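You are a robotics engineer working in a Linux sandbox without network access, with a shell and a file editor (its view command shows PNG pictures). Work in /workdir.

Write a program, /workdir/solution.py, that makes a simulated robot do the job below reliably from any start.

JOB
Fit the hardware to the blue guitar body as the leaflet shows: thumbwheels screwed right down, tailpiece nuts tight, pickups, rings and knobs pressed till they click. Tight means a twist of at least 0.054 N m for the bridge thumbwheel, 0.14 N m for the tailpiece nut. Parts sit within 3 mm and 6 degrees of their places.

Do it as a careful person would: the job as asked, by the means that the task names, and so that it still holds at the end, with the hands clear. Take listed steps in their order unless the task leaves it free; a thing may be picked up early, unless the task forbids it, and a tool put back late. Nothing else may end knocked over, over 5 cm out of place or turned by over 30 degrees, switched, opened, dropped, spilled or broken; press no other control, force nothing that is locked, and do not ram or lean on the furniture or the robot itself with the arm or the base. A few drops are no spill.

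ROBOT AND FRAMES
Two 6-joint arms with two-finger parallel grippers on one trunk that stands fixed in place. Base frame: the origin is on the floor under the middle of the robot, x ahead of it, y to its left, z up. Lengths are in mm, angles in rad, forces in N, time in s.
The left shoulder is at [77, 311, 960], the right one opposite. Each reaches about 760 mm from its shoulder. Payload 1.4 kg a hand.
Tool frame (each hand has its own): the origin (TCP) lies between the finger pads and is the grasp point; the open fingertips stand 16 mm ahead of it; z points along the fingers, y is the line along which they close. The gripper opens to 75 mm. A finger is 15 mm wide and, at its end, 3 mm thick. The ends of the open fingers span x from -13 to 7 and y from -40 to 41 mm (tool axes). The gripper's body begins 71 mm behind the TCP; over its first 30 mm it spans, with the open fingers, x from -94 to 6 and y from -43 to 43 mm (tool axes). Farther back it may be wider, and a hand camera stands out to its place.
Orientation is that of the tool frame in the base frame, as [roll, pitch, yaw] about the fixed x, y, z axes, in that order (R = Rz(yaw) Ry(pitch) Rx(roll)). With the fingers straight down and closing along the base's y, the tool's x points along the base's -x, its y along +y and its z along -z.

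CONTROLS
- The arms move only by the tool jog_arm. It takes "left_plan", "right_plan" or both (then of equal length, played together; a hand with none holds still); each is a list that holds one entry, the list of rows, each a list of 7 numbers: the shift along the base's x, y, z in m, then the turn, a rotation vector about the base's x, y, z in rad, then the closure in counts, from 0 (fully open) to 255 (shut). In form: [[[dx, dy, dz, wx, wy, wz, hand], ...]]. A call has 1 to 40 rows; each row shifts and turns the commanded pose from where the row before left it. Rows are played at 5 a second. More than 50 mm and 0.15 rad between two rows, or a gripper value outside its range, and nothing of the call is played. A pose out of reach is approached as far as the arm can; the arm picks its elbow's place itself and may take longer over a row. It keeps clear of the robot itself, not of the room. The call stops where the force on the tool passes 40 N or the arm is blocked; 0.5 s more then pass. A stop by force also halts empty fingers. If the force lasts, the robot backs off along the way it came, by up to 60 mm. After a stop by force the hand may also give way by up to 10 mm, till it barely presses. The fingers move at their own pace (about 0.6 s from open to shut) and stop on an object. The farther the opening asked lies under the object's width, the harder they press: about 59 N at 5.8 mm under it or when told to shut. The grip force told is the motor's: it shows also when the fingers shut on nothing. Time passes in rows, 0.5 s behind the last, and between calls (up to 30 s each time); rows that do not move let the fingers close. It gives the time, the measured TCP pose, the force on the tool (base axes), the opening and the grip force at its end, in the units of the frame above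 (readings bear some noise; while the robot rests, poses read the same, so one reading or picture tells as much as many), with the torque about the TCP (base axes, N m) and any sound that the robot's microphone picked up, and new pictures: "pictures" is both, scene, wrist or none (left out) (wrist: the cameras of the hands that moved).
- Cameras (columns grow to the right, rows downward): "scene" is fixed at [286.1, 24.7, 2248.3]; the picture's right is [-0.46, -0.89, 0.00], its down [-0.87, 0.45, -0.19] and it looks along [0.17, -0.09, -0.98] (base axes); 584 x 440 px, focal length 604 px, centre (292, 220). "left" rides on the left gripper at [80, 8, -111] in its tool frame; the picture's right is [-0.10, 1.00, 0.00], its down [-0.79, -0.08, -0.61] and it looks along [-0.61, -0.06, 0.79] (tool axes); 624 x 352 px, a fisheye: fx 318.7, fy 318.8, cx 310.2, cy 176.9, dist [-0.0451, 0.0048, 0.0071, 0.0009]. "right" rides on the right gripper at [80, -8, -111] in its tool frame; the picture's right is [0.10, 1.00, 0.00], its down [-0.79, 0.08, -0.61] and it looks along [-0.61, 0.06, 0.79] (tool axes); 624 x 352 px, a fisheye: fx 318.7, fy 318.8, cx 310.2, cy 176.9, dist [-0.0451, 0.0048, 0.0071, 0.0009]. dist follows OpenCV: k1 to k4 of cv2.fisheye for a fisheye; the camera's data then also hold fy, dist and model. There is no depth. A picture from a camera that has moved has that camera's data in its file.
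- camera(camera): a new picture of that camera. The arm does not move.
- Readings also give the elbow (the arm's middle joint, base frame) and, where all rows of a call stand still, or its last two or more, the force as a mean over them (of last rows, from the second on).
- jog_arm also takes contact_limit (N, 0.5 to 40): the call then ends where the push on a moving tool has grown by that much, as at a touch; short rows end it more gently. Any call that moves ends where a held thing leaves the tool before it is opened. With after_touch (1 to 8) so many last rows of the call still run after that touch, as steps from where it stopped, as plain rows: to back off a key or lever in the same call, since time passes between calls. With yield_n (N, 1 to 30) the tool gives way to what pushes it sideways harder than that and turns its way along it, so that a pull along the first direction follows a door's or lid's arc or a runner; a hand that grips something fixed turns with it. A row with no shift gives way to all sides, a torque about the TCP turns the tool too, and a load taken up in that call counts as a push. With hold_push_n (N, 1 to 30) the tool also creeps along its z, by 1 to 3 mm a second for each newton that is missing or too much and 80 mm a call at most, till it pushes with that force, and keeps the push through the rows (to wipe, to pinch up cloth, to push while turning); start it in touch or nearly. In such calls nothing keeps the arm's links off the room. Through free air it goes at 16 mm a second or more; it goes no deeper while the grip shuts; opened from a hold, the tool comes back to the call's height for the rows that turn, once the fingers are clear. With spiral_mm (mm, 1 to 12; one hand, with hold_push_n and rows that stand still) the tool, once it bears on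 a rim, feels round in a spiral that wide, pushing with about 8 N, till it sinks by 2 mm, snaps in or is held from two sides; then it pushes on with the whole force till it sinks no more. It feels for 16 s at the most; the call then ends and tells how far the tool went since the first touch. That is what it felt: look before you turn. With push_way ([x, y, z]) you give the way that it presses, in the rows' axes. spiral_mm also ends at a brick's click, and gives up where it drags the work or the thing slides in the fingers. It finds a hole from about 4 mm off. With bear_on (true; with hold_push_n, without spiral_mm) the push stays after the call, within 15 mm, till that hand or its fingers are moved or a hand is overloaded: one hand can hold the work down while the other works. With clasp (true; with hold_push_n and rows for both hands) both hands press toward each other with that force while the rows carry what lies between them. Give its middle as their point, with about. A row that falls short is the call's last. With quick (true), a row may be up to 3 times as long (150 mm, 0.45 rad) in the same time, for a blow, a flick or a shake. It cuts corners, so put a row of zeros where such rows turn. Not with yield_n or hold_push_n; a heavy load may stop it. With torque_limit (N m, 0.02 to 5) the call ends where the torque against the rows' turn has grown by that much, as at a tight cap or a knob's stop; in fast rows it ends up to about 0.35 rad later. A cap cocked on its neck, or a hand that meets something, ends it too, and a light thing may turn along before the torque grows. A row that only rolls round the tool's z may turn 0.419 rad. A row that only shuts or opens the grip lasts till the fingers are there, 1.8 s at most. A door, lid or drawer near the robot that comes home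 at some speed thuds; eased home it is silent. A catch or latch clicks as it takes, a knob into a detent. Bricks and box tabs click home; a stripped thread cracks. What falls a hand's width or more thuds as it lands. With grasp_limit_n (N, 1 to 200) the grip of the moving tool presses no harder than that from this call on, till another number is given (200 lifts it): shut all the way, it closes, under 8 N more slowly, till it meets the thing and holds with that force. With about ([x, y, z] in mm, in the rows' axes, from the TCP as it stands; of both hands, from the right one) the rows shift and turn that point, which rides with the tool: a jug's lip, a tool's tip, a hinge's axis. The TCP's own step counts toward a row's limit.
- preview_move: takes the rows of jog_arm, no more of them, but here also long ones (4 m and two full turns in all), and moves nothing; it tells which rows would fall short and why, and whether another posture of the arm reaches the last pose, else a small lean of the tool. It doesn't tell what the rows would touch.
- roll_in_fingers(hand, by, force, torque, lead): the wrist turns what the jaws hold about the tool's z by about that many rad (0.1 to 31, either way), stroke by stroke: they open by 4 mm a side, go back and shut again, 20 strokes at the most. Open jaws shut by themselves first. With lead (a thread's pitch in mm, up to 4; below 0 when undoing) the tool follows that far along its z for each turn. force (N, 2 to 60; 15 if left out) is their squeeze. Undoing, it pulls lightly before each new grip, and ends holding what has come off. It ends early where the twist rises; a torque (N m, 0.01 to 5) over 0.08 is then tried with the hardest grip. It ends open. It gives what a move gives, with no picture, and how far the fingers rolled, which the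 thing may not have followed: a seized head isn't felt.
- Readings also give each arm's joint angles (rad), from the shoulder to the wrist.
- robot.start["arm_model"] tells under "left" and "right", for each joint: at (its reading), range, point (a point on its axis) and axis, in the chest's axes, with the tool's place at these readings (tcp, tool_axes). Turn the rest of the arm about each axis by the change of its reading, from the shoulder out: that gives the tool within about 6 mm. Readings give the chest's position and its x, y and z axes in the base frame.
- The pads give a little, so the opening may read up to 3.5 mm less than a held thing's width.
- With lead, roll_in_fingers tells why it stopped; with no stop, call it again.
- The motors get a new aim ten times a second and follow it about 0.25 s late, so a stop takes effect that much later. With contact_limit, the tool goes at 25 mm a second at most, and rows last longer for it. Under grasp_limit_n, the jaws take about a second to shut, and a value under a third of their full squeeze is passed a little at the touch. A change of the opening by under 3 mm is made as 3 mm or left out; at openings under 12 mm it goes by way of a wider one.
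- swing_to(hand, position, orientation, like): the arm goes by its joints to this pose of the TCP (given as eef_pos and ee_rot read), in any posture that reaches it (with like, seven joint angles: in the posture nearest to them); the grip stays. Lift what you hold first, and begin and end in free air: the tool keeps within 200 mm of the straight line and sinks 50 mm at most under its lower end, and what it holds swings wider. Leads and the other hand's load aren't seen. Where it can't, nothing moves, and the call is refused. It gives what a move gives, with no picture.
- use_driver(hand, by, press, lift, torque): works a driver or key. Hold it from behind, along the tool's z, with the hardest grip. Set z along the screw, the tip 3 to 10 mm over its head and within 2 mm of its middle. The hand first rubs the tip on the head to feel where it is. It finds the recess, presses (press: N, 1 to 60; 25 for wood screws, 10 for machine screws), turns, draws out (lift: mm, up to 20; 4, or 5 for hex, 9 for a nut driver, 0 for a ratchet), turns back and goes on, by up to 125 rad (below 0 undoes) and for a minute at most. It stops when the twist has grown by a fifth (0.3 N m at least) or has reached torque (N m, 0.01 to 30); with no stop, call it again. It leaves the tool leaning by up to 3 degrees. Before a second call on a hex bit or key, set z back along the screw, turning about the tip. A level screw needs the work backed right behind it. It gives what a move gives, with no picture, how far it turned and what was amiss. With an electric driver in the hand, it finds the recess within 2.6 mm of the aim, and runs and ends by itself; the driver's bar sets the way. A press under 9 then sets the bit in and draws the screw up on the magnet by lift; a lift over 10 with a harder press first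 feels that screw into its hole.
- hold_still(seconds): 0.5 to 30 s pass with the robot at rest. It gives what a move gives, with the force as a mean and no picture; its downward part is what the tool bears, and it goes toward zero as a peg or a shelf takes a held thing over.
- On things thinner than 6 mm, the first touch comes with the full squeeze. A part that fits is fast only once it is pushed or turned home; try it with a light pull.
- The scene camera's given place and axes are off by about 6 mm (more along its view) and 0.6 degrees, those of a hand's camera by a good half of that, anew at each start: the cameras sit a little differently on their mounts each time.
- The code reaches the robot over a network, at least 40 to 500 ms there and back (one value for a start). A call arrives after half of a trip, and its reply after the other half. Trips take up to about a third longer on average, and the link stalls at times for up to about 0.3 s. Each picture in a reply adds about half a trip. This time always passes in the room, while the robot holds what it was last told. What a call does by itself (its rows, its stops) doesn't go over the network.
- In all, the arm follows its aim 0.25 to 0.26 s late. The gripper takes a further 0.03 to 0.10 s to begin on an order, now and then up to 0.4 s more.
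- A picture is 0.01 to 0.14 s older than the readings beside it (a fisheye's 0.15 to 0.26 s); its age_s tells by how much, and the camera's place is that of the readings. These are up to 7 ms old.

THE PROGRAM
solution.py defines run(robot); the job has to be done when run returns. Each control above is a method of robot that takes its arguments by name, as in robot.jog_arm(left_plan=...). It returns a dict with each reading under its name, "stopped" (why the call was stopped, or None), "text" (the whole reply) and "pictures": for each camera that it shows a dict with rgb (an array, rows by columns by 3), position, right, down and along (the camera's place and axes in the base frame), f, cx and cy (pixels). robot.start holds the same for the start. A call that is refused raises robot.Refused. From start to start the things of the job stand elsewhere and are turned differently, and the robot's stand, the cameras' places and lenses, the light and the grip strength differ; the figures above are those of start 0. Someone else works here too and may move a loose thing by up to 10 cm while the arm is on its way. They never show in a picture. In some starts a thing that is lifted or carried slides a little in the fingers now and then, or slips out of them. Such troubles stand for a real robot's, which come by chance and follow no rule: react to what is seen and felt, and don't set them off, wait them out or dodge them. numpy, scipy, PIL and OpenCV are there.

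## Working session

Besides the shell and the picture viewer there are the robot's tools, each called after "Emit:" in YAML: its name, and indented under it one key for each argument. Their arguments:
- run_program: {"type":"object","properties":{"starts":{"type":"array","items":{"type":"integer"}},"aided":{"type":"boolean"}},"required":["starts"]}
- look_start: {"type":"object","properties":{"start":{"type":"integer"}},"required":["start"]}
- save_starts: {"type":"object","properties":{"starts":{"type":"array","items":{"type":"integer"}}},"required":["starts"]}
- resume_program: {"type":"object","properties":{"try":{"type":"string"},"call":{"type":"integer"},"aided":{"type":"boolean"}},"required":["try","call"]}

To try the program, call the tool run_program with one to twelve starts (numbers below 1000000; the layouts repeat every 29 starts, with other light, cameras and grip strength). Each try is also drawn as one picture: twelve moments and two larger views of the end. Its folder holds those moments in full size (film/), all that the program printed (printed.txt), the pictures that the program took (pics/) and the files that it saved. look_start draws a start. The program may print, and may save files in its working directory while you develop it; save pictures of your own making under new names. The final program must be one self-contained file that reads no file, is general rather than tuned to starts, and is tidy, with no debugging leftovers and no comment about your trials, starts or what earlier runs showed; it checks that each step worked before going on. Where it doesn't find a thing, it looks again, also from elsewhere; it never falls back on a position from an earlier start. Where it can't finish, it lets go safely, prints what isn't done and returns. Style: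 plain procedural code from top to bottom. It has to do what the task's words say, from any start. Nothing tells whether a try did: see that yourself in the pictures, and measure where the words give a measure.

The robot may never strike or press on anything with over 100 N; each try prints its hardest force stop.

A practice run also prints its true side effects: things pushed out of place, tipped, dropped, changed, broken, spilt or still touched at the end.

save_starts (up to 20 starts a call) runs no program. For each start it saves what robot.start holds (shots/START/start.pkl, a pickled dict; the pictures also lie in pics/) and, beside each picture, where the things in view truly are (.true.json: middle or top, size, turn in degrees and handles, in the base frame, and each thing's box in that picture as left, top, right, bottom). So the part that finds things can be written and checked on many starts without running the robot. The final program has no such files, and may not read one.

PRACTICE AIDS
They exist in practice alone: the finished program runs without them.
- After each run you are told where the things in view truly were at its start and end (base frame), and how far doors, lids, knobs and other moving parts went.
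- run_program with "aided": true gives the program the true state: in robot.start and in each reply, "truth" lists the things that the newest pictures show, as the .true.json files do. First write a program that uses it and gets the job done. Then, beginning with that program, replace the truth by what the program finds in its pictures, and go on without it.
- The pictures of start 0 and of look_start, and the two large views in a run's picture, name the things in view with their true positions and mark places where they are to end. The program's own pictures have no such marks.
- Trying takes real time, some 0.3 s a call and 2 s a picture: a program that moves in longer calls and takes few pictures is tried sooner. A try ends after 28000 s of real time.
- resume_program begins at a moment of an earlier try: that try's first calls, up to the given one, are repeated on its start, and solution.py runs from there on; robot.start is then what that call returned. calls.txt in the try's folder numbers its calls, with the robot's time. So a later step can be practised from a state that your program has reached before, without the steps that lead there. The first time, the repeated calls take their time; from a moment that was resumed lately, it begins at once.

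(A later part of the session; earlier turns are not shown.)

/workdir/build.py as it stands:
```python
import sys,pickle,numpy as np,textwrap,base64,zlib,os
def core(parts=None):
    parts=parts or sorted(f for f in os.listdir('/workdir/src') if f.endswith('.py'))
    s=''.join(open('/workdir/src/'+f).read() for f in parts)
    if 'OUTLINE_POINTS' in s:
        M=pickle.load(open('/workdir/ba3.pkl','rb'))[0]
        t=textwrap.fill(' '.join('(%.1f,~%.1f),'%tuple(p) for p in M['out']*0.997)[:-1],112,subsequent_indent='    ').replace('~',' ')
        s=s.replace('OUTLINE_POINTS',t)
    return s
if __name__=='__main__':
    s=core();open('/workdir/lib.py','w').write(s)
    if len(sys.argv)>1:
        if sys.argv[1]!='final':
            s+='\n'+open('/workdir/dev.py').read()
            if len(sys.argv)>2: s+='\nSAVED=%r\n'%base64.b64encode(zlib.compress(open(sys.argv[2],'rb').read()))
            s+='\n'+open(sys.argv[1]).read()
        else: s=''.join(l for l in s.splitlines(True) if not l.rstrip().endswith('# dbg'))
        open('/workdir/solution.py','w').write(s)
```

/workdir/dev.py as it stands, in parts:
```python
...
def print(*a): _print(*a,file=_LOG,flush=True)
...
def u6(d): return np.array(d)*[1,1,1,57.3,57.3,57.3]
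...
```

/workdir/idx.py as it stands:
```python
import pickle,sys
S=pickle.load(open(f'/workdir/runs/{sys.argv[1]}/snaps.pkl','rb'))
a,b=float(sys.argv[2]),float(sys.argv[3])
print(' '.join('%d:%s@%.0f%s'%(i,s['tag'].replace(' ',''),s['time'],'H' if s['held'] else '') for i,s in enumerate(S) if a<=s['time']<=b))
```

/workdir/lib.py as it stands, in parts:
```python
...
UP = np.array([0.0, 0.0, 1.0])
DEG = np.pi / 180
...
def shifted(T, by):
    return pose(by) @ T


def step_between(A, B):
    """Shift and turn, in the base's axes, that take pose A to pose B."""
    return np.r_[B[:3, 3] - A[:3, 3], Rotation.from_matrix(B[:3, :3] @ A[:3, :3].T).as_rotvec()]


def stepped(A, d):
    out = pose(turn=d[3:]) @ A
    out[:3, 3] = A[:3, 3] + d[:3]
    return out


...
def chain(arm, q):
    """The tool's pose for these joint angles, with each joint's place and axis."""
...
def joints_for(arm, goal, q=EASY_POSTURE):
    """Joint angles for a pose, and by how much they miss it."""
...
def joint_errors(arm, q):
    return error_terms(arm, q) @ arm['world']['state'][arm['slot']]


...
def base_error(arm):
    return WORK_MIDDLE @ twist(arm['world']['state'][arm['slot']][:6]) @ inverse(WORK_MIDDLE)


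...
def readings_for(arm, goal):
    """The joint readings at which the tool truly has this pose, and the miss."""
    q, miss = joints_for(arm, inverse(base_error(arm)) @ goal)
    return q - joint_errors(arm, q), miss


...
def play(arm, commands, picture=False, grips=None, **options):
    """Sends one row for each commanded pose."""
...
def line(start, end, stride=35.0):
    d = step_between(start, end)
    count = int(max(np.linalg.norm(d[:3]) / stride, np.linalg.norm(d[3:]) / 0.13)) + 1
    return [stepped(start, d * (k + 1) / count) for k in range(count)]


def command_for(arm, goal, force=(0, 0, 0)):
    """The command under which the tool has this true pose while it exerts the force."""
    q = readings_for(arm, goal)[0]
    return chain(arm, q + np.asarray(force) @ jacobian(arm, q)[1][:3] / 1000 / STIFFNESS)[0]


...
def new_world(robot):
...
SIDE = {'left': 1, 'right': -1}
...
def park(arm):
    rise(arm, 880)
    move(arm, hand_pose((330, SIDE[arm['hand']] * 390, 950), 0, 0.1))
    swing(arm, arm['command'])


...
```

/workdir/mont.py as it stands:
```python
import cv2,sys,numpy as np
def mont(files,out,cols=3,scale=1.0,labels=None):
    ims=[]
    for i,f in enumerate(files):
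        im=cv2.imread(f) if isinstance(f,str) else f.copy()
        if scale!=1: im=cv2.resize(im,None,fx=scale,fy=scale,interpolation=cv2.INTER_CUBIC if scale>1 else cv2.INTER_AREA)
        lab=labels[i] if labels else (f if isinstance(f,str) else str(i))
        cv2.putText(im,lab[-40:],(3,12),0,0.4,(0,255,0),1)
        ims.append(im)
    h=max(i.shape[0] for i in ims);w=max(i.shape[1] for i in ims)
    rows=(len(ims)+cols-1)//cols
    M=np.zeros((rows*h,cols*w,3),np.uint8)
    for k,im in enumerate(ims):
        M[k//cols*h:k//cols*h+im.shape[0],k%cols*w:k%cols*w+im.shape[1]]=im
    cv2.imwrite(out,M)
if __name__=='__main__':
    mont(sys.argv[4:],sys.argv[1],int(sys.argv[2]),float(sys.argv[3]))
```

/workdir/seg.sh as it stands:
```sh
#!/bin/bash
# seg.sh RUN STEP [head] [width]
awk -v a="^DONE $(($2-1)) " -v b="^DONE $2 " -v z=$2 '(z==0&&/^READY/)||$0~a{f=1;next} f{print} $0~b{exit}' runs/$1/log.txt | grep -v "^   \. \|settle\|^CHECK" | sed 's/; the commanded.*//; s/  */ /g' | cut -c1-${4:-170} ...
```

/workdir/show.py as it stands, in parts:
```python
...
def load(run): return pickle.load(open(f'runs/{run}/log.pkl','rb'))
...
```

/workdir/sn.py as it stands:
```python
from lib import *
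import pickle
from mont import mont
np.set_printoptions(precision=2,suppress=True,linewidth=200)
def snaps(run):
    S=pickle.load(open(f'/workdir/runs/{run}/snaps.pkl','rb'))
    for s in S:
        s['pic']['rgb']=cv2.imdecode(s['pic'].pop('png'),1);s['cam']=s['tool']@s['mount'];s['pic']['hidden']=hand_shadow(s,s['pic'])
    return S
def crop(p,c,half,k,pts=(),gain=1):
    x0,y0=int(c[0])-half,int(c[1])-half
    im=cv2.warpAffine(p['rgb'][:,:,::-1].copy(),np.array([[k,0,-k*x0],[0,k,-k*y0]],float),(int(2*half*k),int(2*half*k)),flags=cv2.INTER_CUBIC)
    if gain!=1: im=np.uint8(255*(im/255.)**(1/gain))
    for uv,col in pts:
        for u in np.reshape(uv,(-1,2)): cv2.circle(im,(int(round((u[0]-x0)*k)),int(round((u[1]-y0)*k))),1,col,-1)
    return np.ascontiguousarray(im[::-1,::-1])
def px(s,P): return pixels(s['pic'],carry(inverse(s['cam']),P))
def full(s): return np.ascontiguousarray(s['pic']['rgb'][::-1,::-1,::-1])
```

View /workdir/v/a.png

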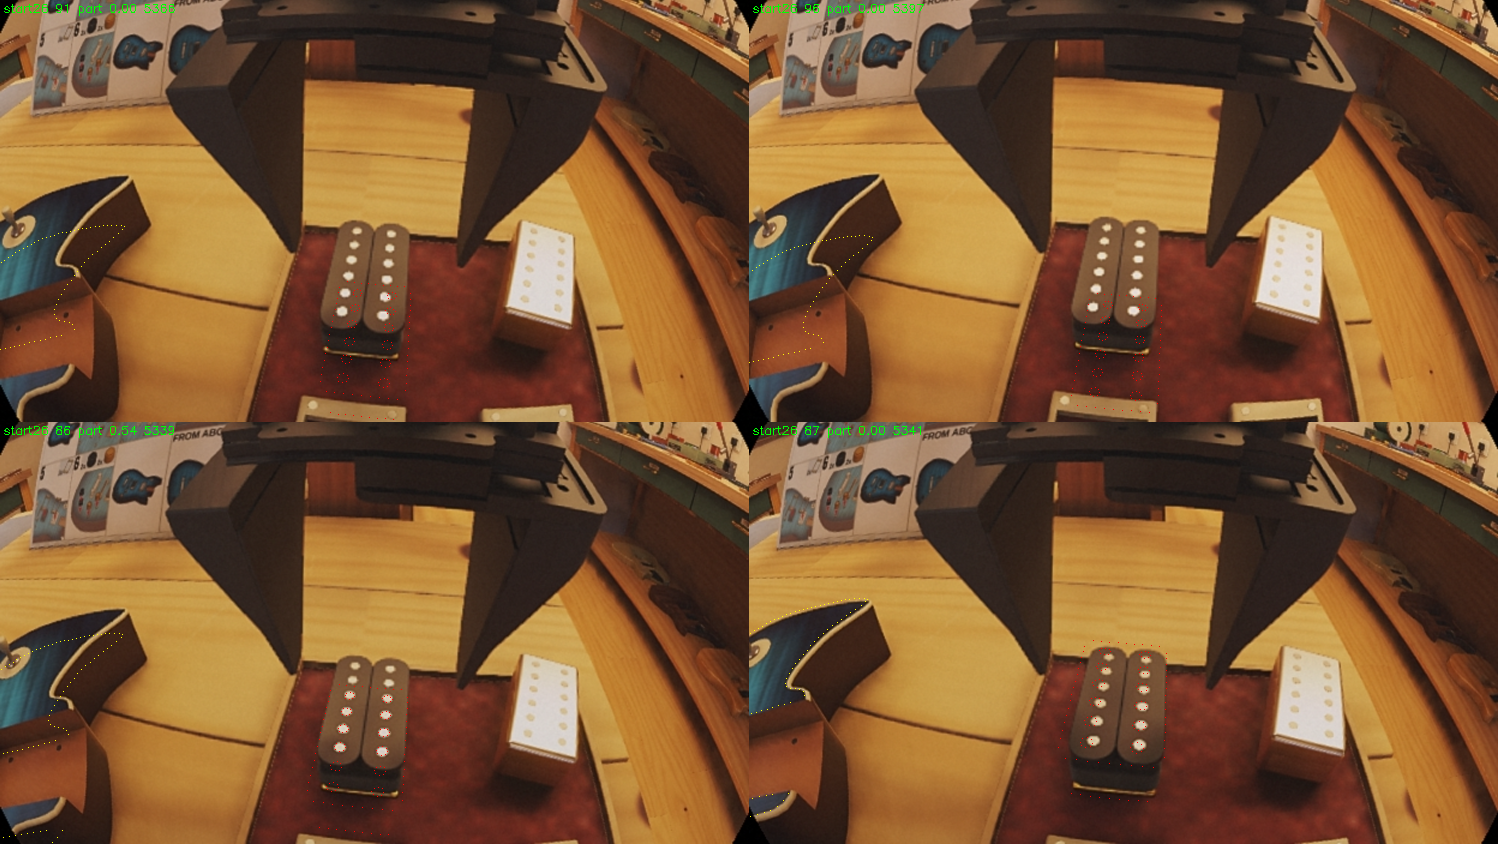

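```bash
cd /workdir; cat > ik1.py <<'E'
from sn import *
w,_=pickle.load(open('runs/023_start26/cp_s5.pkl','rb'))
for h in SIDE: w[h]['world']=w
arm=w['right'];print(arm['range'],w['state'][arm['slot']][:6],w['state'][arm['slot']][6:]/DEG)
S=pickle.load(open('runs/023_start26/snaps.pkl','rb'))
for a,b in ((85,86),(86,87),(90,91),(95,96)):
    A,B=command_for(arm,S[a]['tool']),command_for(arm,S[b]['tool']);print(a,b,u6(step_between(A,B)) if 0 else step_between(A,B))
    for T in [A]+line(A,B):
        q,m=joints_for(dict(arm,range=arm['range']*[[1,1,0,1,1,1],[1]*6]),T);print('   ',T[:3,3],q/DEG,round(m,2))
T=S[96]['tool']
for up in (0,10,20,35,60):
    g=shifted(T,up*UP);q,m=readings_for(arm,g);print(up,q/DEG,m,step_between(g,base_error(arm)@chain(arm,q+joint_errors(arm,q))[0]))
E
python3 ik1.py
```

```text
[[-2.58 -1.54  0.55 -1.54  0.03 -2.06]
 [ 3.02  2.06  3.05  1.54  3.11  2.06]] [12.53 -8.66 -2.26 -0.   -0.02  0.  ] [ 0.37  0.84 -0.3   7.1   1.1  -2.34  0.06  0.02  0.21  1.31 -0.01  0.   -0.01  0.01 -0.   -0.01]
85 86 [ 86.2   43.31 -26.35   0.01  -0.17  -0.01]
    [ 519.75 -289.45  866.75] [ 0.67 43.26 69.96 54.09 89.21  3.73] 0.0
    [ 548.49 -275.01  857.97] [ 2.26 47.79 64.25 52.05 89.5   5.55] 0.0
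    [ 577.22 -260.58  849.18] [ 3.73 52.86 57.48 50.55 89.95  7.21] 0.0
    [ 605.96 -246.14  840.4 ] [ 5.1  58.75 49.03 49.9  90.52  8.72] 0.0
86 87 [ -5.81   2.95 -23.48  -0.     0.     0.  ]
    [ 605.96 -246.14  840.4 ] [ 5.1  58.75 49.03 49.9  90.52  8.72] 0.0
    [ 600.15 -243.19  816.92] [ 5.51 58.21 55.36 44.38 90.76  9.02] 0.0
90 91 [100.49 159.06 -16.5    0.04  -0.15  -0.01]
    [ 509.54 -405.34  866.94] [-12.98  43.27  69.89  53.88  87.97  -9.99] 0.0
    [ 526.29 -378.83  864.19] [-9.66 44.81 67.94 52.84 88.11 -6.5 ] 0.0
    [ 543.03 -352.32  861.44] [-6.45 46.8  65.2  52.11 88.38 -3.14] 0.0
    [ 559.78 -325.81  858.69] [-3.37 49.29 61.54 51.78 88.79  0.07] 0.0
    [ 576.53 -299.3   855.94] [-0.41 52.36 56.79 51.98 89.3   3.13] 0.0
    [ 593.28 -272.79  853.19] [ 2.4  56.18 50.58 52.89 89.92  6.01] 0.0
    [ 610.03 -246.28  850.44] [ 5.08 61.17 42.02 55.   90.62  8.71] 0.01
95 96 [ 95.41  45.63 -13.19   0.02  -0.17  -0.02]
    [ 520.43 -289.53  866.58] [ 0.71 43.38 69.79 54.08 89.23  3.37] 0.0
    [ 544.28 -278.12  863.28] [ 1.94 47.23 63.97 53.62 89.43  4.93] 0.0
    [ 568.13 -266.71  859.98] [ 3.1  51.51 57.27 53.59 89.71  6.39] 0.0
    [ 591.99 -255.31  856.68] [ 4.19 56.47 49.21 54.26 90.08  7.76] 0.0
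    [ 615.84 -243.9   853.38] [ 5.21 62.74 38.48 56.3  90.52  9.03] 0.0
0 [ 5.21 62.74 38.48 56.3  90.52  9.03] 3.127614137762632e-05 [-0.25 -0.08 -0.13 -0.    0.   -0.  ]
10 [ 5.21 63.16 35.38 58.97 90.52  9.02] 0.00014782523465823935 [-0.25 -0.08 -0.13 -0.    0.   -0.  ]
20 [ 5.2  63.98 31.83 62.04 90.52  9.01] 2.2473925025506563 [-1.41 -0.2  -1.67 -0.    0.01 -0.  ]
35 [ 5.19 65.31 31.83 67.15 90.52  9.  ] 44.72242470535566 [-25.11  -2.66 -28.85  -0.01   0.12  -0.  ]
60 [ 5.18 67.81 31.84 78.37 90.52  8.99] 124.09212998524042 [-76.49  -7.84 -67.09  -0.03   0.35  -0.  ]
```

```bash
cd /workdir; cat > ex16.py <<'E'
def shift(a,b):
    g=[cv2.cvtColor(p['rgb'],cv2.COLOR_RGB2GRAY) for p in (a,b)]
    pts=cv2.goodFeaturesToTrack(g[0][:170],60,0.02,10)
    q,st,_=cv2.calcOpticalFlowPyrLK(g[0],g[1],pts,None,maxLevel=4)
    return np.median((q-pts)[st[:,0]>0,0],0)
def run(robot):
  try:
    world=new_world(robot);arm=world['right'];park(arm)
    A=chain(arm,np.array([0.71,43.38,69.79,54.08,89.23,3.37])*DEG)[0];B=chain(arm,np.array([5.21,62.74,38.48,56.3,90.52,9.03])*DEG)[0]
    d=step_between(A,B)
    for mode in ('asis','asis','still3','ease','slow','slowease'):
        play(arm,line(arm['command'],A));robot.hold_still(seconds=1.5);t0=robot.hold_still(seconds=0.5)['time']
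        n=len(line(A,B))*(2 if 'slow' in mode else 1)
        s=np.arange(1,n+1)/n
        if 'ease' in mode: s=np.convolve(np.r_[s,[1]*3],[0.25]*4)[:n+3]
        c=[stepped(A,d*k) for k in s]
        r=play(arm,c+c[-1:]*(3 if mode=='still3' else 1),True);p=r['pictures']['right']
        r2=robot.hold_still(seconds=2);p2=robot.camera(camera='right')['pictures']['right']
        _print(mode,len(c),'dt %.1f'%(r['time']-t0),'px',shift(p,p2),'read',np.subtract(r['right_eef_pos'],r2['right_eef_pos']),p['age_s'])
  except Exception: _tb.print_exc();print(_tb.format_exc())
E
python3 build.py ex16.py
```

```text
(no output)
```

Emit:
run_program:
  starts: [26,1]
  aided: true

```text
start 26: the program ran to its end; ended at 69 s after 39 calls; force stops 0; side effects: none; picture: runs/025_start26/film.png
truly, at the start (base frame, mm): saddle bridge middle [389.0, -323.0, 753.0], turned -90.0 degrees; stop tailpiece middle [389.0, -243.0, 753.0], turned -90.0 degrees; silver neck pickup middle [615.0, -336.0, 760.0], turned 73.0 degrees; pickup ring middle [500.0, -323.0, 750.0], turned -90.0 degrees; black bridge pickup middle [605.0, -244.0, 760.0], turned -90.0 degrees; pickup ring middle [500.0, -243.0, 750.0], turned -90.0 degrees; bridge thumbwheel middle [583.0, 426.0, 756.0], turned -90.0 degrees; tailpiece nut middle [540.0, 448.0, 753.0], turned 29.0 degrees; gold volume knob middle [342.0, 505.0, 748.0], turned 11.0 degrees; black tone knob middle [369.0, 448.0, 754.0], turned 122.0 degrees; bridge thumbwheel middle [583.0, 350.0, 756.0], turned -90.0 degrees; tailpiece nut middle [526.0, 335.0, 753.0], turned 17.0 degrees; gold volume knob middle [448.0, 331.0, 754.0], turned 122.0 degrees; black tone knob middle [373.0, 350.0, 754.0], turned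 -90.0 degrees; hand microphone middle [184.0, 519.0, 774.0], turned 94.0 degrees; cassette winder crank middle [190.0, 734.0, 792.0], turned to -0.0 degrees (shut 0.0, open 360.0)
truly, at the end (base frame, mm): saddle bridge middle [389.0, -323.0, 753.0], turned -90.0 degrees; stop tailpiece middle [389.0, -243.0, 753.0], turned -90.0 degrees; silver neck pickup middle [615.0, -336.0, 760.0], turned 73.0 degrees; pickup ring middle [500.0, -323.0, 750.0], turned -90.0 degrees; black bridge pickup middle [605.0, -244.0, 760.0], turned -90.0 degrees; pickup ring middle [500.0, -243.0, 750.0], turned -90.0 degrees; bridge thumbwheel middle [583.0, 426.0, 756.0], turned -90.0 degrees; tailpiece nut middle [540.0, 448.0, 753.0], turned 29.0 degrees; gold volume knob middle [342.0, 505.0, 748.0], turned 11.0 degrees; black tone knob middle [369.0, 448.0, 754.0], turned 122.0 degrees; bridge thumbwheel middle [583.0, 350.0, 756.0], turned -90.0 degrees; tailpiece nut middle [526.0, 335.0, 753.0], turned 17.0 degrees; gold volume knob middle [448.0, 331.0, 754.0], turned 122.0 degrees; black tone knob middle [373.0, 350.0, 754.0], turned -90.0 degrees; pickup tray middle [492.0, -283.0, 746.0], turned -90.0 degrees; hand microphone middle [184.0, 519.0, 774.0], turned 94.0 degrees
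truly, parts that move: cassette winder crank turns from 0 (shut) to 360 (open) degrees: -0 at the start, -0 to -0 on the way, -0 at the end
asis 4 dt 1.9 px [  0.08 -46.29] read [0.9 0.2 0.4] 0.185
asis 4 dt 1.8 px [ -0.48 -40.5 ] read [2.8 0.4 4.2] 0.175
still3 4 dt 2.2 px [ -0.12 -51.27] read [-2.3 -0.3 -3.1] 0.195
ease 7 dt 2.5 px [ -1.17 -39.19] read [2.4 0.4 2.4] 0.175
slow 8 dt 2.5 px [ -0.   -41.39] read [-2.1 -0.4 -2.9] 0.173
slowease 11 dt 3.2 px [ -0.27 -30.29] read [-1.  -0.2 -1.1] 0.196

start 1: the program ran to its end; ended at 62 s after 39 calls; force stops 0; side effects: none; picture: runs/025_start1/film.png
truly, at the start (base frame, mm): saddle bridge middle [359.0, -339.0, 753.0], turned -90.0 degrees; stop tailpiece middle [359.0, -259.0, 753.0], turned -90.0 degrees; silver neck pickup middle [586.0, -345.0, 760.0], turned -177.0 degrees; pickup ring middle [470.0, -339.0, 750.0], turned -90.0 degrees; black bridge pickup middle [575.0, -260.0, 760.0], turned -90.0 degrees; pickup ring middle [470.0, -259.0, 750.0], turned -90.0 degrees; bridge thumbwheel middle [583.0, 426.0, 756.0], turned -90.0 degrees; tailpiece nut middle [515.0, 454.0, 753.0], turned -93.0 degrees; gold volume knob middle [514.0, 506.0, 748.0], turned 93.0 degrees; black tone knob middle [386.0, 514.0, 748.0], turned -83.0 degrees; bridge thumbwheel middle [583.0, 350.0, 756.0], turned -90.0 degrees; tailpiece nut middle [513.0, 350.0, 753.0], turned -90.0 degrees; gold volume knob middle [437.0, 316.0, 754.0], turned 113.0 degrees; black tone knob middle [363.0, 344.0, 754.0], turned -170.0 degrees; knob tray middle [478.0, 388.0, 749.0], turned -90.0 degrees; blue guitar body middle [610.0, 50.0, 777.0], turned -90.0 degrees
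truly, at the end (base frame, mm): saddle bridge middle [359.0, -339.0, 753.0], turned -90.0 degrees; stop tailpiece middle [359.0, -259.0, 753.0], turned -90.0 degrees; silver neck pickup middle [586.0, -345.0, 760.0], turned -177.0 degrees; pickup ring middle [470.0, -339.0, 750.0], turned -90.0 degrees; black bridge pickup middle [575.0, -260.0, 760.0], turned -90.0 degrees; pickup ring middle [470.0, -259.0, 750.0], turned -90.0 degrees; bridge thumbwheel middle [583.0, 426.0, 756.0], turned -90.0 degrees; tailpiece nut middle [515.0, 454.0, 753.0], turned -93.0 degrees; gold volume knob middle [514.0, 506.0, 748.0], turned 93.0 degrees; black tone knob middle [386.0, 514.0, 748.0], turned -83.0 degrees; bridge thumbwheel middle [583.0, 350.0, 756.0], turned -90.0 degrees; tailpiece nut middle [513.0, 350.0, 753.0], turned -90.0 degrees; gold volume knob middle [437.0, 316.0, 754.0], turned 113.0 degrees; black tone knob middle [363.0, 344.0, 754.0], turned -170.0 degrees; pickup tray middle [462.0, -299.0, 746.0], turned -90.0 degrees; knob tray middle [478.0, 388.0, 749.0], turned -90.0 degrees
asis 4 dt 1.6 px [-0.04  0.53] read [0.1 0.  0.3] 0.202
asis 4 dt 1.6 px [0.54 8.25] read [0.1 0.  0.3] 0.205
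still3 4 dt 2.0 px [-0.09  0.35] read [ 0.  -0.1  0.1] 0.211
ease 7 dt 2.2 px [-0.46 -0.09] read [0.  0.1 0.3] 0.213
slow 8 dt 2.4 px [-0.08  0.15] read [0.  0.  0.1] 0.211
slowease 11 dt 3.0 px [ 0.07 -0.93] read [-0.4 -0.1 -0.3] 0.192
```

```bash
cd /workdir; ls runs/025_start26/pics | head -40 | tr '\n' ' '; python3 - <<'E'
import cv2,glob,json
from mont import mont
F=sorted(f for f in glob.glob('runs/025_start26/pics/*right*') if not f.endswith('json'))
print(len(F))
for f in F[1:7]:
    try: j=json.load(open(f.rsplit('.',1)[0]+'.json'));print(f,j['position'],j['along'],j.get('age_s'))
    except Exception as e: print(e)
mont([cv2.imread(f)[::-1,::-1].copy() for f in F[1:7]],'v/a.png',2,1,[f[-16:] for f in F[1:7]])
E
```

```text
000_left.json 000_left.png 000_right.json 000_right.png 000_scene.json 000_scene.png 008_right.json 008_right.png 011_right.json 011_right.png 016_right.json 016_right.png 019_right.json 019_right.png 024_right.json 024_right.png 027_right.json 027_right.png 032_right.json 032_right.png 035_right.json 035_right.png 040_right.json 040_right.png 043_right.json 043_right.png 048_right.json 048_right.png 051_right.json 051_right.png 13
runs/025_start26/pics/008_right.png [499.9, -249.0, 930.2] [0.8784, 0.0414, -0.476] 0.185
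runs/025_start26/pics/011_right.png [499.4, -248.9, 930.3] [0.8756, 0.0412, -0.4813] 0.171
runs/025_start26/pics/016_right.png [499.9, -248.4, 931.8] [0.8854, 0.0397, -0.4632] 0.175
runs/025_start26/pics/019_right.png [498.7, -248.5, 929.7] [0.8765, 0.0393, -0.4797] 0.177
runs/025_start26/pics/024_right.png [498.2, -248.4, 927.7] [0.8701, 0.0363, -0.4915] 0.195
runs/025_start26/pics/027_right.png [499.9, -248.0, 929.7] [0.875, 0.0368, -0.4828] 0.184
```

View /workdir/v/a.png

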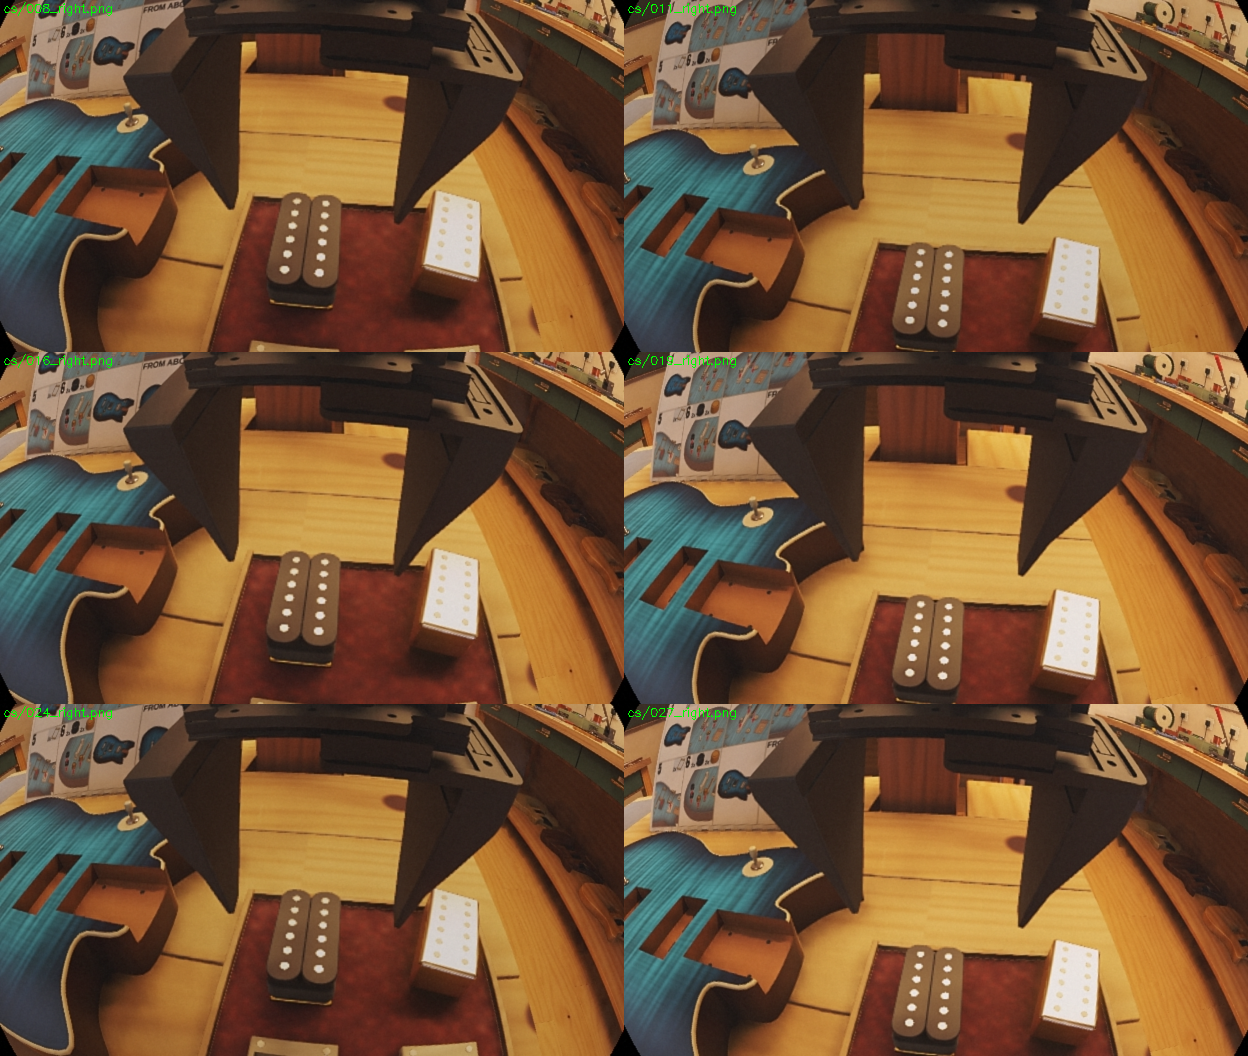

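```bash
cd /workdir; cat > ex16.py <<'E'
def shift(a,b):
    g=[cv2.cvtColor(p['rgb'],cv2.COLOR_RGB2GRAY) for p in (a,b)]
    pts=cv2.goodFeaturesToTrack(g[0][:170],60,0.02,10)
    q,st,_=cv2.calcOpticalFlowPyrLK(g[0],g[1],pts,None,maxLevel=4)
    return np.median((q-pts)[st[:,0]>0,0],0)[1]
def run(robot):
  try:
    world=new_world(robot);park(world['right']);park(world['left'])
    for hand in ('right','left'):
      arm=world[hand];s=-SIDE[hand]
      Q=lambda e:np.array([5*s,62.7-(e-38.5)*0.6,e,56.3-(e-38.5)*0.4,90,9*s])*DEG
      for e in (38,46,54,62,72):
        play(arm,line(arm['command'],chain(arm,Q(e+28))[0]))
        c=line(arm['command'],chain(arm,Q(e))[0])
        r=play(arm,c+c[-1:],True);p=r['pictures'][hand];p1=robot.camera(camera=hand)['pictures'][hand]
        r2=robot.hold_still(seconds=1.5);p2=robot.camera(camera=hand)['pictures'][hand]
        z=[play(arm,c[-1:]*k)[hand+'_eef_pos'][2]-r2[hand+'_eef_pos'][2] for k in (1,2,3)]
        print(hand[0],e,'px %.1f %.1f'%(shift(p,p2),shift(p1,p2)),'dz %.1f %.1f'%(r[hand+'_eef_pos'][2]-r2[hand+'_eef_pos'][2],p1['position'][2]-p2['position'][2]),np.array(z),'at',r2[hand+'_eef_pos'])
      park(arm)
  except Exception: _tb.print_exc();print(_tb.format_exc())
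E
python3 build.py ex16.py
```

```text
(no output)
```

Emit:
run_program:
  starts: [26,27,22,28]
  aided: true

```text
start 26: the program ran to its end; ended at 113 s after 92 calls; force stops 0; side effects: none; picture: runs/026_start26/film.png
truly, at the start (base frame, mm): saddle bridge middle [389.0, -323.0, 753.0], turned -90.0 degrees; stop tailpiece middle [389.0, -243.0, 753.0], turned -90.0 degrees; silver neck pickup middle [615.0, -336.0, 760.0], turned 73.0 degrees; pickup ring middle [500.0, -323.0, 750.0], turned -90.0 degrees; black bridge pickup middle [605.0, -244.0, 760.0], turned -90.0 degrees; pickup ring middle [500.0, -243.0, 750.0], turned -90.0 degrees; bridge thumbwheel middle [583.0, 426.0, 756.0], turned -90.0 degrees; tailpiece nut middle [540.0, 448.0, 753.0], turned 29.0 degrees; gold volume knob middle [342.0, 505.0, 748.0], turned 11.0 degrees; black tone knob middle [369.0, 448.0, 754.0], turned 122.0 degrees; bridge thumbwheel middle [583.0, 350.0, 756.0], turned -90.0 degrees; tailpiece nut middle [526.0, 335.0, 753.0], turned 17.0 degrees; gold volume knob middle [448.0, 331.0, 754.0], turned 122.0 degrees; black tone knob middle [373.0, 350.0, 754.0], turned -90.0 degrees; hand microphone middle [184.0, 519.0, 774.0], turned 94.0 degrees; cassette winder crank middle [190.0, 734.0, 792.0], turned to -0.0 degrees (shut 0.0, open 360.0)
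truly, at the end (base frame, mm): saddle bridge middle [389.0, -323.0, 753.0], turned -90.0 degrees; stop tailpiece middle [389.0, -243.0, 753.0], turned -90.0 degrees; silver neck pickup middle [615.0, -336.0, 760.0], turned 73.0 degrees; pickup ring middle [500.0, -323.0, 750.0], turned -90.0 degrees; black bridge pickup middle [605.0, -244.0, 760.0], turned -90.0 degrees; pickup ring middle [500.0, -243.0, 750.0], turned -90.0 degrees; bridge thumbwheel middle [583.0, 426.0, 756.0], turned -90.0 degrees; tailpiece nut middle [540.0, 448.0, 753.0], turned 29.0 degrees; gold volume knob middle [342.0, 505.0, 748.0], turned 11.0 degrees; black tone knob middle [369.0, 448.0, 754.0], turned 122.0 degrees; bridge thumbwheel middle [583.0, 350.0, 756.0], turned -90.0 degrees; tailpiece nut middle [526.0, 335.0, 753.0], turned 17.0 degrees; gold volume knob middle [448.0, 331.0, 754.0], turned 122.0 degrees; black tone knob middle [373.0, 350.0, 754.0], turned -90.0 degrees; knob tray middle [478.0, 388.0, 749.0], turned -90.0 degrees; hand microphone middle [184.0, 519.0, 774.0], turned 94.0 degrees
truly, parts that move: cassette winder crank turns from 0 (shut) to 360 (open) degrees: -0 at the start, -0 to -0 on the way, -0 at the end

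start 27: the program ran to its end; ended at 93 s after 92 calls; force stops 0; side effects: none; picture: runs/026_start27/film.png
truly, at the start (base frame, mm): saddle bridge middle [356.0, -430.0, 753.0], turned -92.0 degrees; stop tailpiece middle [359.0, -351.0, 753.0], turned -92.0 degrees; silver neck pickup middle [572.0, -439.0, 760.0], turned -92.0 degrees; pickup ring middle [467.0, -435.0, 750.0], turned -92.0 degrees; black bridge pickup middle [588.0, -365.0, 760.0], turned -8.0 degrees; pickup ring middle [470.0, -355.0, 750.0], turned -92.0 degrees; bridge thumbwheel middle [583.0, 326.0, 756.0], turned -90.0 degrees; tailpiece nut middle [526.0, 409.0, 747.0], turned 13.0 degrees; gold volume knob middle [432.0, 343.0, 754.0], turned -102.0 degrees; black tone knob middle [403.0, 408.0, 748.0], turned -129.0 degrees; bridge thumbwheel middle [583.0, 250.0, 756.0], turned -90.0 degrees; tailpiece nut middle [513.0, 250.0, 753.0], turned -90.0 degrees; gold volume knob middle [454.0, 227.0, 754.0], turned 155.0 degrees; black tone knob middle [366.0, 221.0, 754.0], turned -176.0 degrees; hand microphone middle [183.0, 419.0, 774.0], turned 94.0 degrees; cassette winder crank middle [190.0, 634.0, 792.0], turned to -0.0 degrees (shut 0.0, open 360.0)
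truly, at the end (base frame, mm): saddle bridge middle [356.0, -430.0, 753.0], turned -92.0 degrees; stop tailpiece middle [359.0, -351.0, 753.0], turned -92.0 degrees; silver neck pickup middle [572.0, -439.0, 760.0], turned -92.0 degrees; pickup ring middle [467.0, -435.0, 750.0], turned -92.0 degrees; black bridge pickup middle [588.0, -365.0, 760.0], turned -8.0 degrees; pickup ring middle [470.0, -355.0, 750.0], turned -92.0 degrees; bridge thumbwheel middle [583.0, 326.0, 756.0], turned -90.0 degrees; tailpiece nut middle [526.0, 409.0, 747.0], turned 13.0 degrees; gold volume knob middle [432.0, 343.0, 754.0], turned -102.0 degrees; black tone knob middle [403.0, 408.0, 748.0], turned -129.0 degrees; bridge thumbwheel middle [583.0, 250.0, 756.0], turned -90.0 degrees; tailpiece nut middle [513.0, 250.0, 753.0], turned -90.0 degrees; gold volume knob middle [454.0, 227.0, 754.0], turned 155.0 degrees; black tone knob middle [366.0, 221.0, 754.0], turned -176.0 degrees; hand microphone middle [183.0, 419.0, 774.0], turned 94.0 degrees; pickup tray middle [460.0, -394.0, 746.0], turned -92.0 degrees
truly, parts that move: cassette winder crank turns from 0 (shut) to 360 (open) degrees: -0 at the start, -0 to -0 on the way, -0 at the end

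start 22: the program ran to its end; ended at 120 s after 92 calls; force stops 0; side effects: none; picture: runs/026_start22/film.png
truly, at the start (base frame, mm): saddle bridge middle [393.0, -333.0, 753.0], turned -89.0 degrees; stop tailpiece middle [391.0, -253.0, 753.0], turned -89.0 degrees; silver neck pickup middle [609.0, -328.0, 760.0], turned -89.0 degrees; pickup ring middle [504.0, -330.0, 750.0], turned -89.0 degrees; black bridge pickup middle [616.0, -241.0, 760.0], turned 51.0 degrees; pickup ring middle [502.0, -250.0, 750.0], turned -89.0 degrees; bridge thumbwheel middle [568.0, 466.0, 756.0], turned -86.0 degrees; tailpiece nut middle [528.0, 467.0, 753.0], turned 54.0 degrees; gold volume knob middle [463.0, 451.0, 754.0], turned 116.0 degrees; black tone knob middle [358.0, 452.0, 754.0], turned -86.0 degrees; bridge thumbwheel middle [573.0, 390.0, 756.0], turned -86.0 degrees; tailpiece nut middle [530.0, 352.0, 753.0], turned -24.0 degrees; gold volume knob middle [455.0, 359.0, 754.0], turned 32.0 degrees; black tone knob middle [333.0, 341.0, 754.0], turned 112.0 degrees; pickup tray middle [495.0, -291.0, 746.0], turned -89.0 degrees; knob tray middle [465.0, 421.0, 749.0], turned -86.0 degrees
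truly, at the end (base frame, mm): saddle bridge middle [393.0, -333.0, 753.0], turned -89.0 degrees; stop tailpiece middle [391.0, -253.0, 753.0], turned -89.0 degrees; silver neck pickup middle [609.0, -328.0, 760.0], turned -89.0 degrees; pickup ring middle [504.0, -330.0, 750.0], turned -89.0 degrees; black bridge pickup middle [616.0, -241.0, 760.0], turned 51.0 degrees; pickup ring middle [502.0, -250.0, 750.0], turned -89.0 degrees; bridge thumbwheel middle [568.0, 466.0, 756.0], turned -86.0 degrees; tailpiece nut middle [528.0, 467.0, 753.0], turned 54.0 degrees; gold volume knob middle [463.0, 451.0, 754.0], turned 116.0 degrees; black tone knob middle [358.0, 452.0, 754.0], turned -86.0 degrees; bridge thumbwheel middle [573.0, 390.0, 756.0], turned -86.0 degrees; tailpiece nut middle [530.0, 352.0, 753.0], turned -24.0 degrees; gold volume knob middle [455.0, 359.0, 754.0], turned 32.0 degrees; black tone knob middle [333.0, 341.0, 754.0], turned 112.0 degrees; knob tray middle [465.0, 421.0, 749.0], turned -86.0 degrees; hand microphone middle [183.0, 519.0, 774.0], turned 94.0 degrees

start 28: the program ran to its end; ended at 93 s after 92 calls; force stops 0; side effects: none; picture: runs/026_start28/film.png
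truly, at the start (base frame, mm): saddle bridge middle [374.0, -486.0, 753.0], turned -88.0 degrees; stop tailpiece middle [372.0, -406.0, 753.0], turned -88.0 degrees; silver neck pickup middle [590.0, -481.0, 760.0], turned -88.0 degrees; pickup ring middle [485.0, -484.0, 750.0], turned -88.0 degrees; black bridge pickup middle [593.0, -411.0, 760.0], turned 8.0 degrees; pickup ring middle [483.0, -404.0, 750.0], turned -88.0 degrees; bridge thumbwheel middle [583.0, 276.0, 756.0], turned -90.0 degrees; tailpiece nut middle [542.0, 356.0, 747.0], turned -108.0 degrees; gold volume knob middle [509.0, 274.0, 754.0], turned 68.0 degrees; black tone knob middle [407.0, 348.0, 748.0], turned -96.0 degrees; bridge thumbwheel middle [583.0, 200.0, 756.0], turned -90.0 degrees; tailpiece nut middle [529.0, 171.0, 753.0], turned -132.0 degrees; gold volume knob middle [443.0, 200.0, 754.0], turned -90.0 degrees; black tone knob middle [390.0, 192.0, 754.0], turned 15.0 degrees; hand microphone middle [184.0, 369.0, 774.0], turned 94.0 degrees; cassette winder crank middle [190.0, 584.0, 792.0], turned to -0.0 degrees (shut 0.0, open 360.0)
truly, at the end (base frame, mm): saddle bridge middle [374.0, -486.0, 753.0], turned -88.0 degrees; stop tailpiece middle [372.0, -406.0, 753.0], turned -88.0 degrees; silver neck pickup middle [590.0, -481.0, 760.0], turned -88.0 degrees; pickup ring middle [485.0, -484.0, 750.0], turned -88.0 degrees; black bridge pickup middle [593.0, -411.0, 760.0], turned 8.0 degrees; pickup ring middle [483.0, -404.0, 750.0], turned -88.0 degrees; bridge thumbwheel middle [583.0, 276.0, 756.0], turned -90.0 degrees; tailpiece nut middle [542.0, 356.0, 747.0], turned -108.0 degrees; gold volume knob middle [509.0, 274.0, 754.0], turned 68.0 degrees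; black tone knob middle [407.0, 348.0, 748.0], turned -96.0 degrees; bridge thumbwheel middle [583.0, 200.0, 756.0], turned -90.0 degrees; tailpiece nut middle [529.0, 171.0, 753.0], turned -132.0 degrees; gold volume knob middle [443.0, 200.0, 754.0], turned -90.0 degrees; black tone knob middle [390.0, 192.0, 754.0], turned 15.0 degrees; hand microphone middle [184.0, 369.0, 774.0], turned 94.0 degrees; pickup tray middle [476.0, -444.0, 746.0], turned -88.0 degrees
truly, parts that move: cassette winder crank turns from 0 (shut) to 360 (open) degrees: -0 at the start, -0 to -0 on the way, -0 at the end
```

```bash
cd /workdir; for r in 26 27 22 28; do echo == $r; grep "^[lr] [0-9]" runs/026_start$r/log.txt; done
```

```text
== 26
r 38 px -39.6 -47.7 dz 5.0 -1.9 [0.1 0.1 0.2] at [617.6, -245.3, 859.7]
r 46 px -4.4 -0.7 dz -2.4 -0.1 [0.1 0.2 0.2] at [606.8, -245.6, 864.4]
r 54 px -18.6 -4.8 dz -3.2 -0.1 [0.1 0.2 0.3] at [591.6, -246.6, 864.2]
r 62 px -17.2 -0.0 dz -6.7 0.0 [0. 0. 0.] at [579.1, -247.8, 868.6]
r 72 px -0.2 -0.2 dz -0.1 0.0 [0. 0. 0.] at [555.4, -249.9, 870.1]
l 38 px -0.8 -0.1 dz -0.1 0.0 [ 0.   0.  -0.3] at [616.5, 357.2, 856.8]
l 46 px 0.4 -0.1 dz -0.1 0.0 [0.  0.  0.1] at [605.7, 355.3, 861.6]
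l 54 px 0.1 -0.2 dz -0.1 0.0 [0.1 0.1 0.1] at [592.4, 354.1, 864.2]
l 62 px 0.1 -0.1 dz -0.2 -0.1 [0. 0. 0.] at [577.7, 352.6, 868.1]
l 72 px -0.2 -0.2 dz -0.1 -0.1 [0.1 0.1 0.1] at [555.1, 350.1, 869.4]
== 27
r 38 px -0.4 -0.1 dz -0.1 -0.1 [0. 0. 0.] at [615.4, -245.3, 856.1]
r 46 px -0.5 -0.1 dz -0.1 0.0 [0.  0.  0.1] at [602.5, -245.1, 862.9]
r 54 px -1.6 -1.7 dz -0.3 -0.1 [0. 0. 0.] at [593.7, -246.2, 863.8]
r 62 px -0.8 -1.0 dz -0.3 -0.1 [0.  0.  0.1] at [576.8, -247.8, 868.0]
r 72 px -0.4 -0.1 dz 0.0 -0.1 [0.1 0.1 0.1] at [554.7, -248.8, 870.3]
l 38 px -4.0 -2.3 dz -0.8 -0.1 [0.  0.1 0.3] at [614.3, 359.4, 853.5]
l 46 px -1.2 -0.0 dz -0.1 -0.1 [0.  0.1 0.1] at [606.9, 356.5, 860.5]
l 54 px -0.7 -0.2 dz -0.2 -0.1 [0. 0. 0.] at [596.9, 355.5, 865.2]
l 62 px -0.3 -0.7 dz -0.4 -0.1 [0. 0. 0.] at [580.1, 352.0, 869.8]
l 72 px -0.1 -0.0 dz -0.1 0.0 [0. 0. 0.] at [557.8, 349.8, 870.0]
== 22
r 38 px -0.4 -0.3 dz -0.1 -0.1 [0.1 0.1 0.1] at [617.2, -244.7, 853.9]
r 46 px -0.3 -0.2 dz -0.1 -0.1 [0.1 0.1 0.1] at [605.3, -244.4, 858.7]
r 54 px -0.2 -0.2 dz -0.1 -0.1 [0.  0.1 0.1] at [592.6, -248.6, 861.3]
r 62 px -1.7 -1.6 dz -0.2 -0.2 [0. 0. 0.] at [578.8, -248.0, 867.7]
r 72 px -0.2 -0.2 dz -0.1 -0.1 [0.  0.  0.1] at [554.7, -250.2, 868.5]
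l 38 px -0.2 -0.1 dz -0.1 -0.1 [0.  0.  0.1] at [613.2, 357.6, 856.5]
l 46 px -1.5 0.2 dz 0.0 0.0 [0. 0. 0.] at [603.6, 356.0, 860.0]
l 54 px -0.3 -0.2 dz -0.1 -0.1 [0.1 0.1 0.2] at [591.5, 352.0, 862.1]
l 62 px -0.2 -0.2 dz -0.2 -0.1 [0.  0.1 0.1] at [577.4, 349.6, 864.0]
l 72 px -0.2 -0.2 dz -0.1 -0.1 [0.  0.1 0.1] at [553.7, 349.5, 869.0]
== 28
r 38 px -16.2 -16.9 dz -2.6 -2.4 [0.1 0.1 0.2] at [615.5, -245.9, 854.4]
r 46 px -3.5 -0.9 dz -0.3 -0.1 [0.1 0.2 0.2] at [604.7, -247.2, 858.1]
r 54 px -2.4 -2.4 dz -1.1 -0.2 [0. 0. 0.] at [594.3, -248.1, 864.9]
r 62 px -0.0 -0.2 dz -0.1 0.0 [0.  0.1 0.1] at [577.7, -248.6, 868.0]
r 72 px -0.4 -0.1 dz -0.1 0.0 [0.  0.  0.1] at [556.4, -250.7, 869.8]
l 38 px -24.9 -29.3 dz -1.2 -1.7 [0.  0.  0.1] at [617.3, 357.8, 861.9]
l 46 px -14.0 -13.8 dz -6.0 -2.7 [0. 0. 0.] at [606.8, 356.7, 860.9]
l 54 px -4.6 -0.3 dz -0.3 -0.1 [0.  0.1 0.2] at [589.9, 352.9, 862.4]
l 62 px -3.5 -2.4 dz -1.0 -0.3 [0.1 0.1 0.1] at [577.9, 351.3, 867.0]
l 72 px -0.0 -0.1 dz -0.2 -0.1 [0. 0. 0.] at [554.4, 349.3, 870.4]
```

```bash
cd /workdir; cat runs/023_start*/log.txt | grep "^SEATED" | sed 's/black /black/; s/gold /gold/; s/silver /silver/' | awk '{k=$2" "$3; n[k]++; if($4==0) z[k]++} END{for(k in n) print k, n[k], z[k]+0}' | sort | tr '\n' ';'; echo; ./seg.sh 023_start28 1 7 190; ./seg.sh 023_start28 2 14 190; python3 idx.py 023_start28 140 450
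```

```text
blackknob -0.5 7 7;blackknob 0 11 10;blackknob 0.5 10 7;blackknob None 49 11;blackpickup None 22 0;bridge None 24 0;goldknob None 44 0;nut None 41 0;ring None 47 0;silverpickup None 22 0;tailpiece None 24 0;thumbwheel 0 1 0;thumbwheel None 47 1;
FOUND thumbwheel 1.15 [570.05 195.64 753. ] 0.94 153.9
FETCH thumbwheel [ 0. 12. -0. -30. 12. 0.]
 Z [573.54 196.26 754.31] 746.0 [([583.0, 200.0, 756.0], -90.0, 0, [753.0, 759.0])]
 Z [570.53 196.65 753.04] 746.0 [([583.0, 200.0, 756.0], -90.0, 0, [753.0, 759.0])]
grip 19.8 [-1.95 -1.07 11.88]
NOT SEEN True
PUT BACK
FOUND thumbwheel 0.93 [559.92 198.59 753. ] 0.98 396.1
FETCH thumbwheel [ 0. 10. -0. -30. 10. 0.]
 Z [565.52 198.5 754.17] 746.0 [([575.0, 202.0, 755.0], -94.0, 44, [745.0, 766.0])]
 Z [564.66 198.57 753.58] 746.0 [([575.0, 202.0, 755.0], -94.0, 44, [745.0, 766.0])]
grip 20.1 [-0.68 -1.2 14.83]
 >> 417.1 stopped in row 18 (left hand): the arm was blocked (hand on something outside)
 >> 420.8 stopped in row 13 (left hand): the arm was blocked (hand on something outside)
 >> 423.9 stopped in row 13 (left hand): the arm was blocked (hand on something outside)
 >> 427.0 stopped in row 13 (left hand): the arm was blocked (hand on something outside)
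 >> 430.4 stopped in row 14 (left hand): the arm was blocked (hand on something outside)
 >> 434.2 stopped in row 16 (left hand): the force on the tool passed its limit at 40 N (the readings are from after the stop)
 >> 438.5 stopped in row 19 (left hand): the arm was blocked (hand on something outside)
before [-52.17 -3.59 4.92 -1.21 -37.55 -1.98]
touch [-54.08 -7.53 5.47 -1.85 -36.89 -2.21]
8:seated0.81@144 9:seated0.80@144 10:over@152 11:over@154 12:part0.83@156 13:part0.64@157 14:part0.71@161 15:part0.71@163H 16:part0.95@168H 17:over@182 18:part0.00@183 19:over@190 20:over@193 21:over@195 22:over@198 23:part0.85@200 24:part0.80@202 25:part0.71@209 26:part0.63@210H 27:part0.85@216H 28:part0.88@217H 29:part0.86@225H 30:seated0.83@230 31:seated0.78@389 32:over@394 33:over@396 34:part0.65@398 35:part0.58@399 36:part0.54@406 37:part0.43@407H 38:part0.87@413H 39:part0.62@417H 40:part0.59@441H 41:part0.54@445H
```

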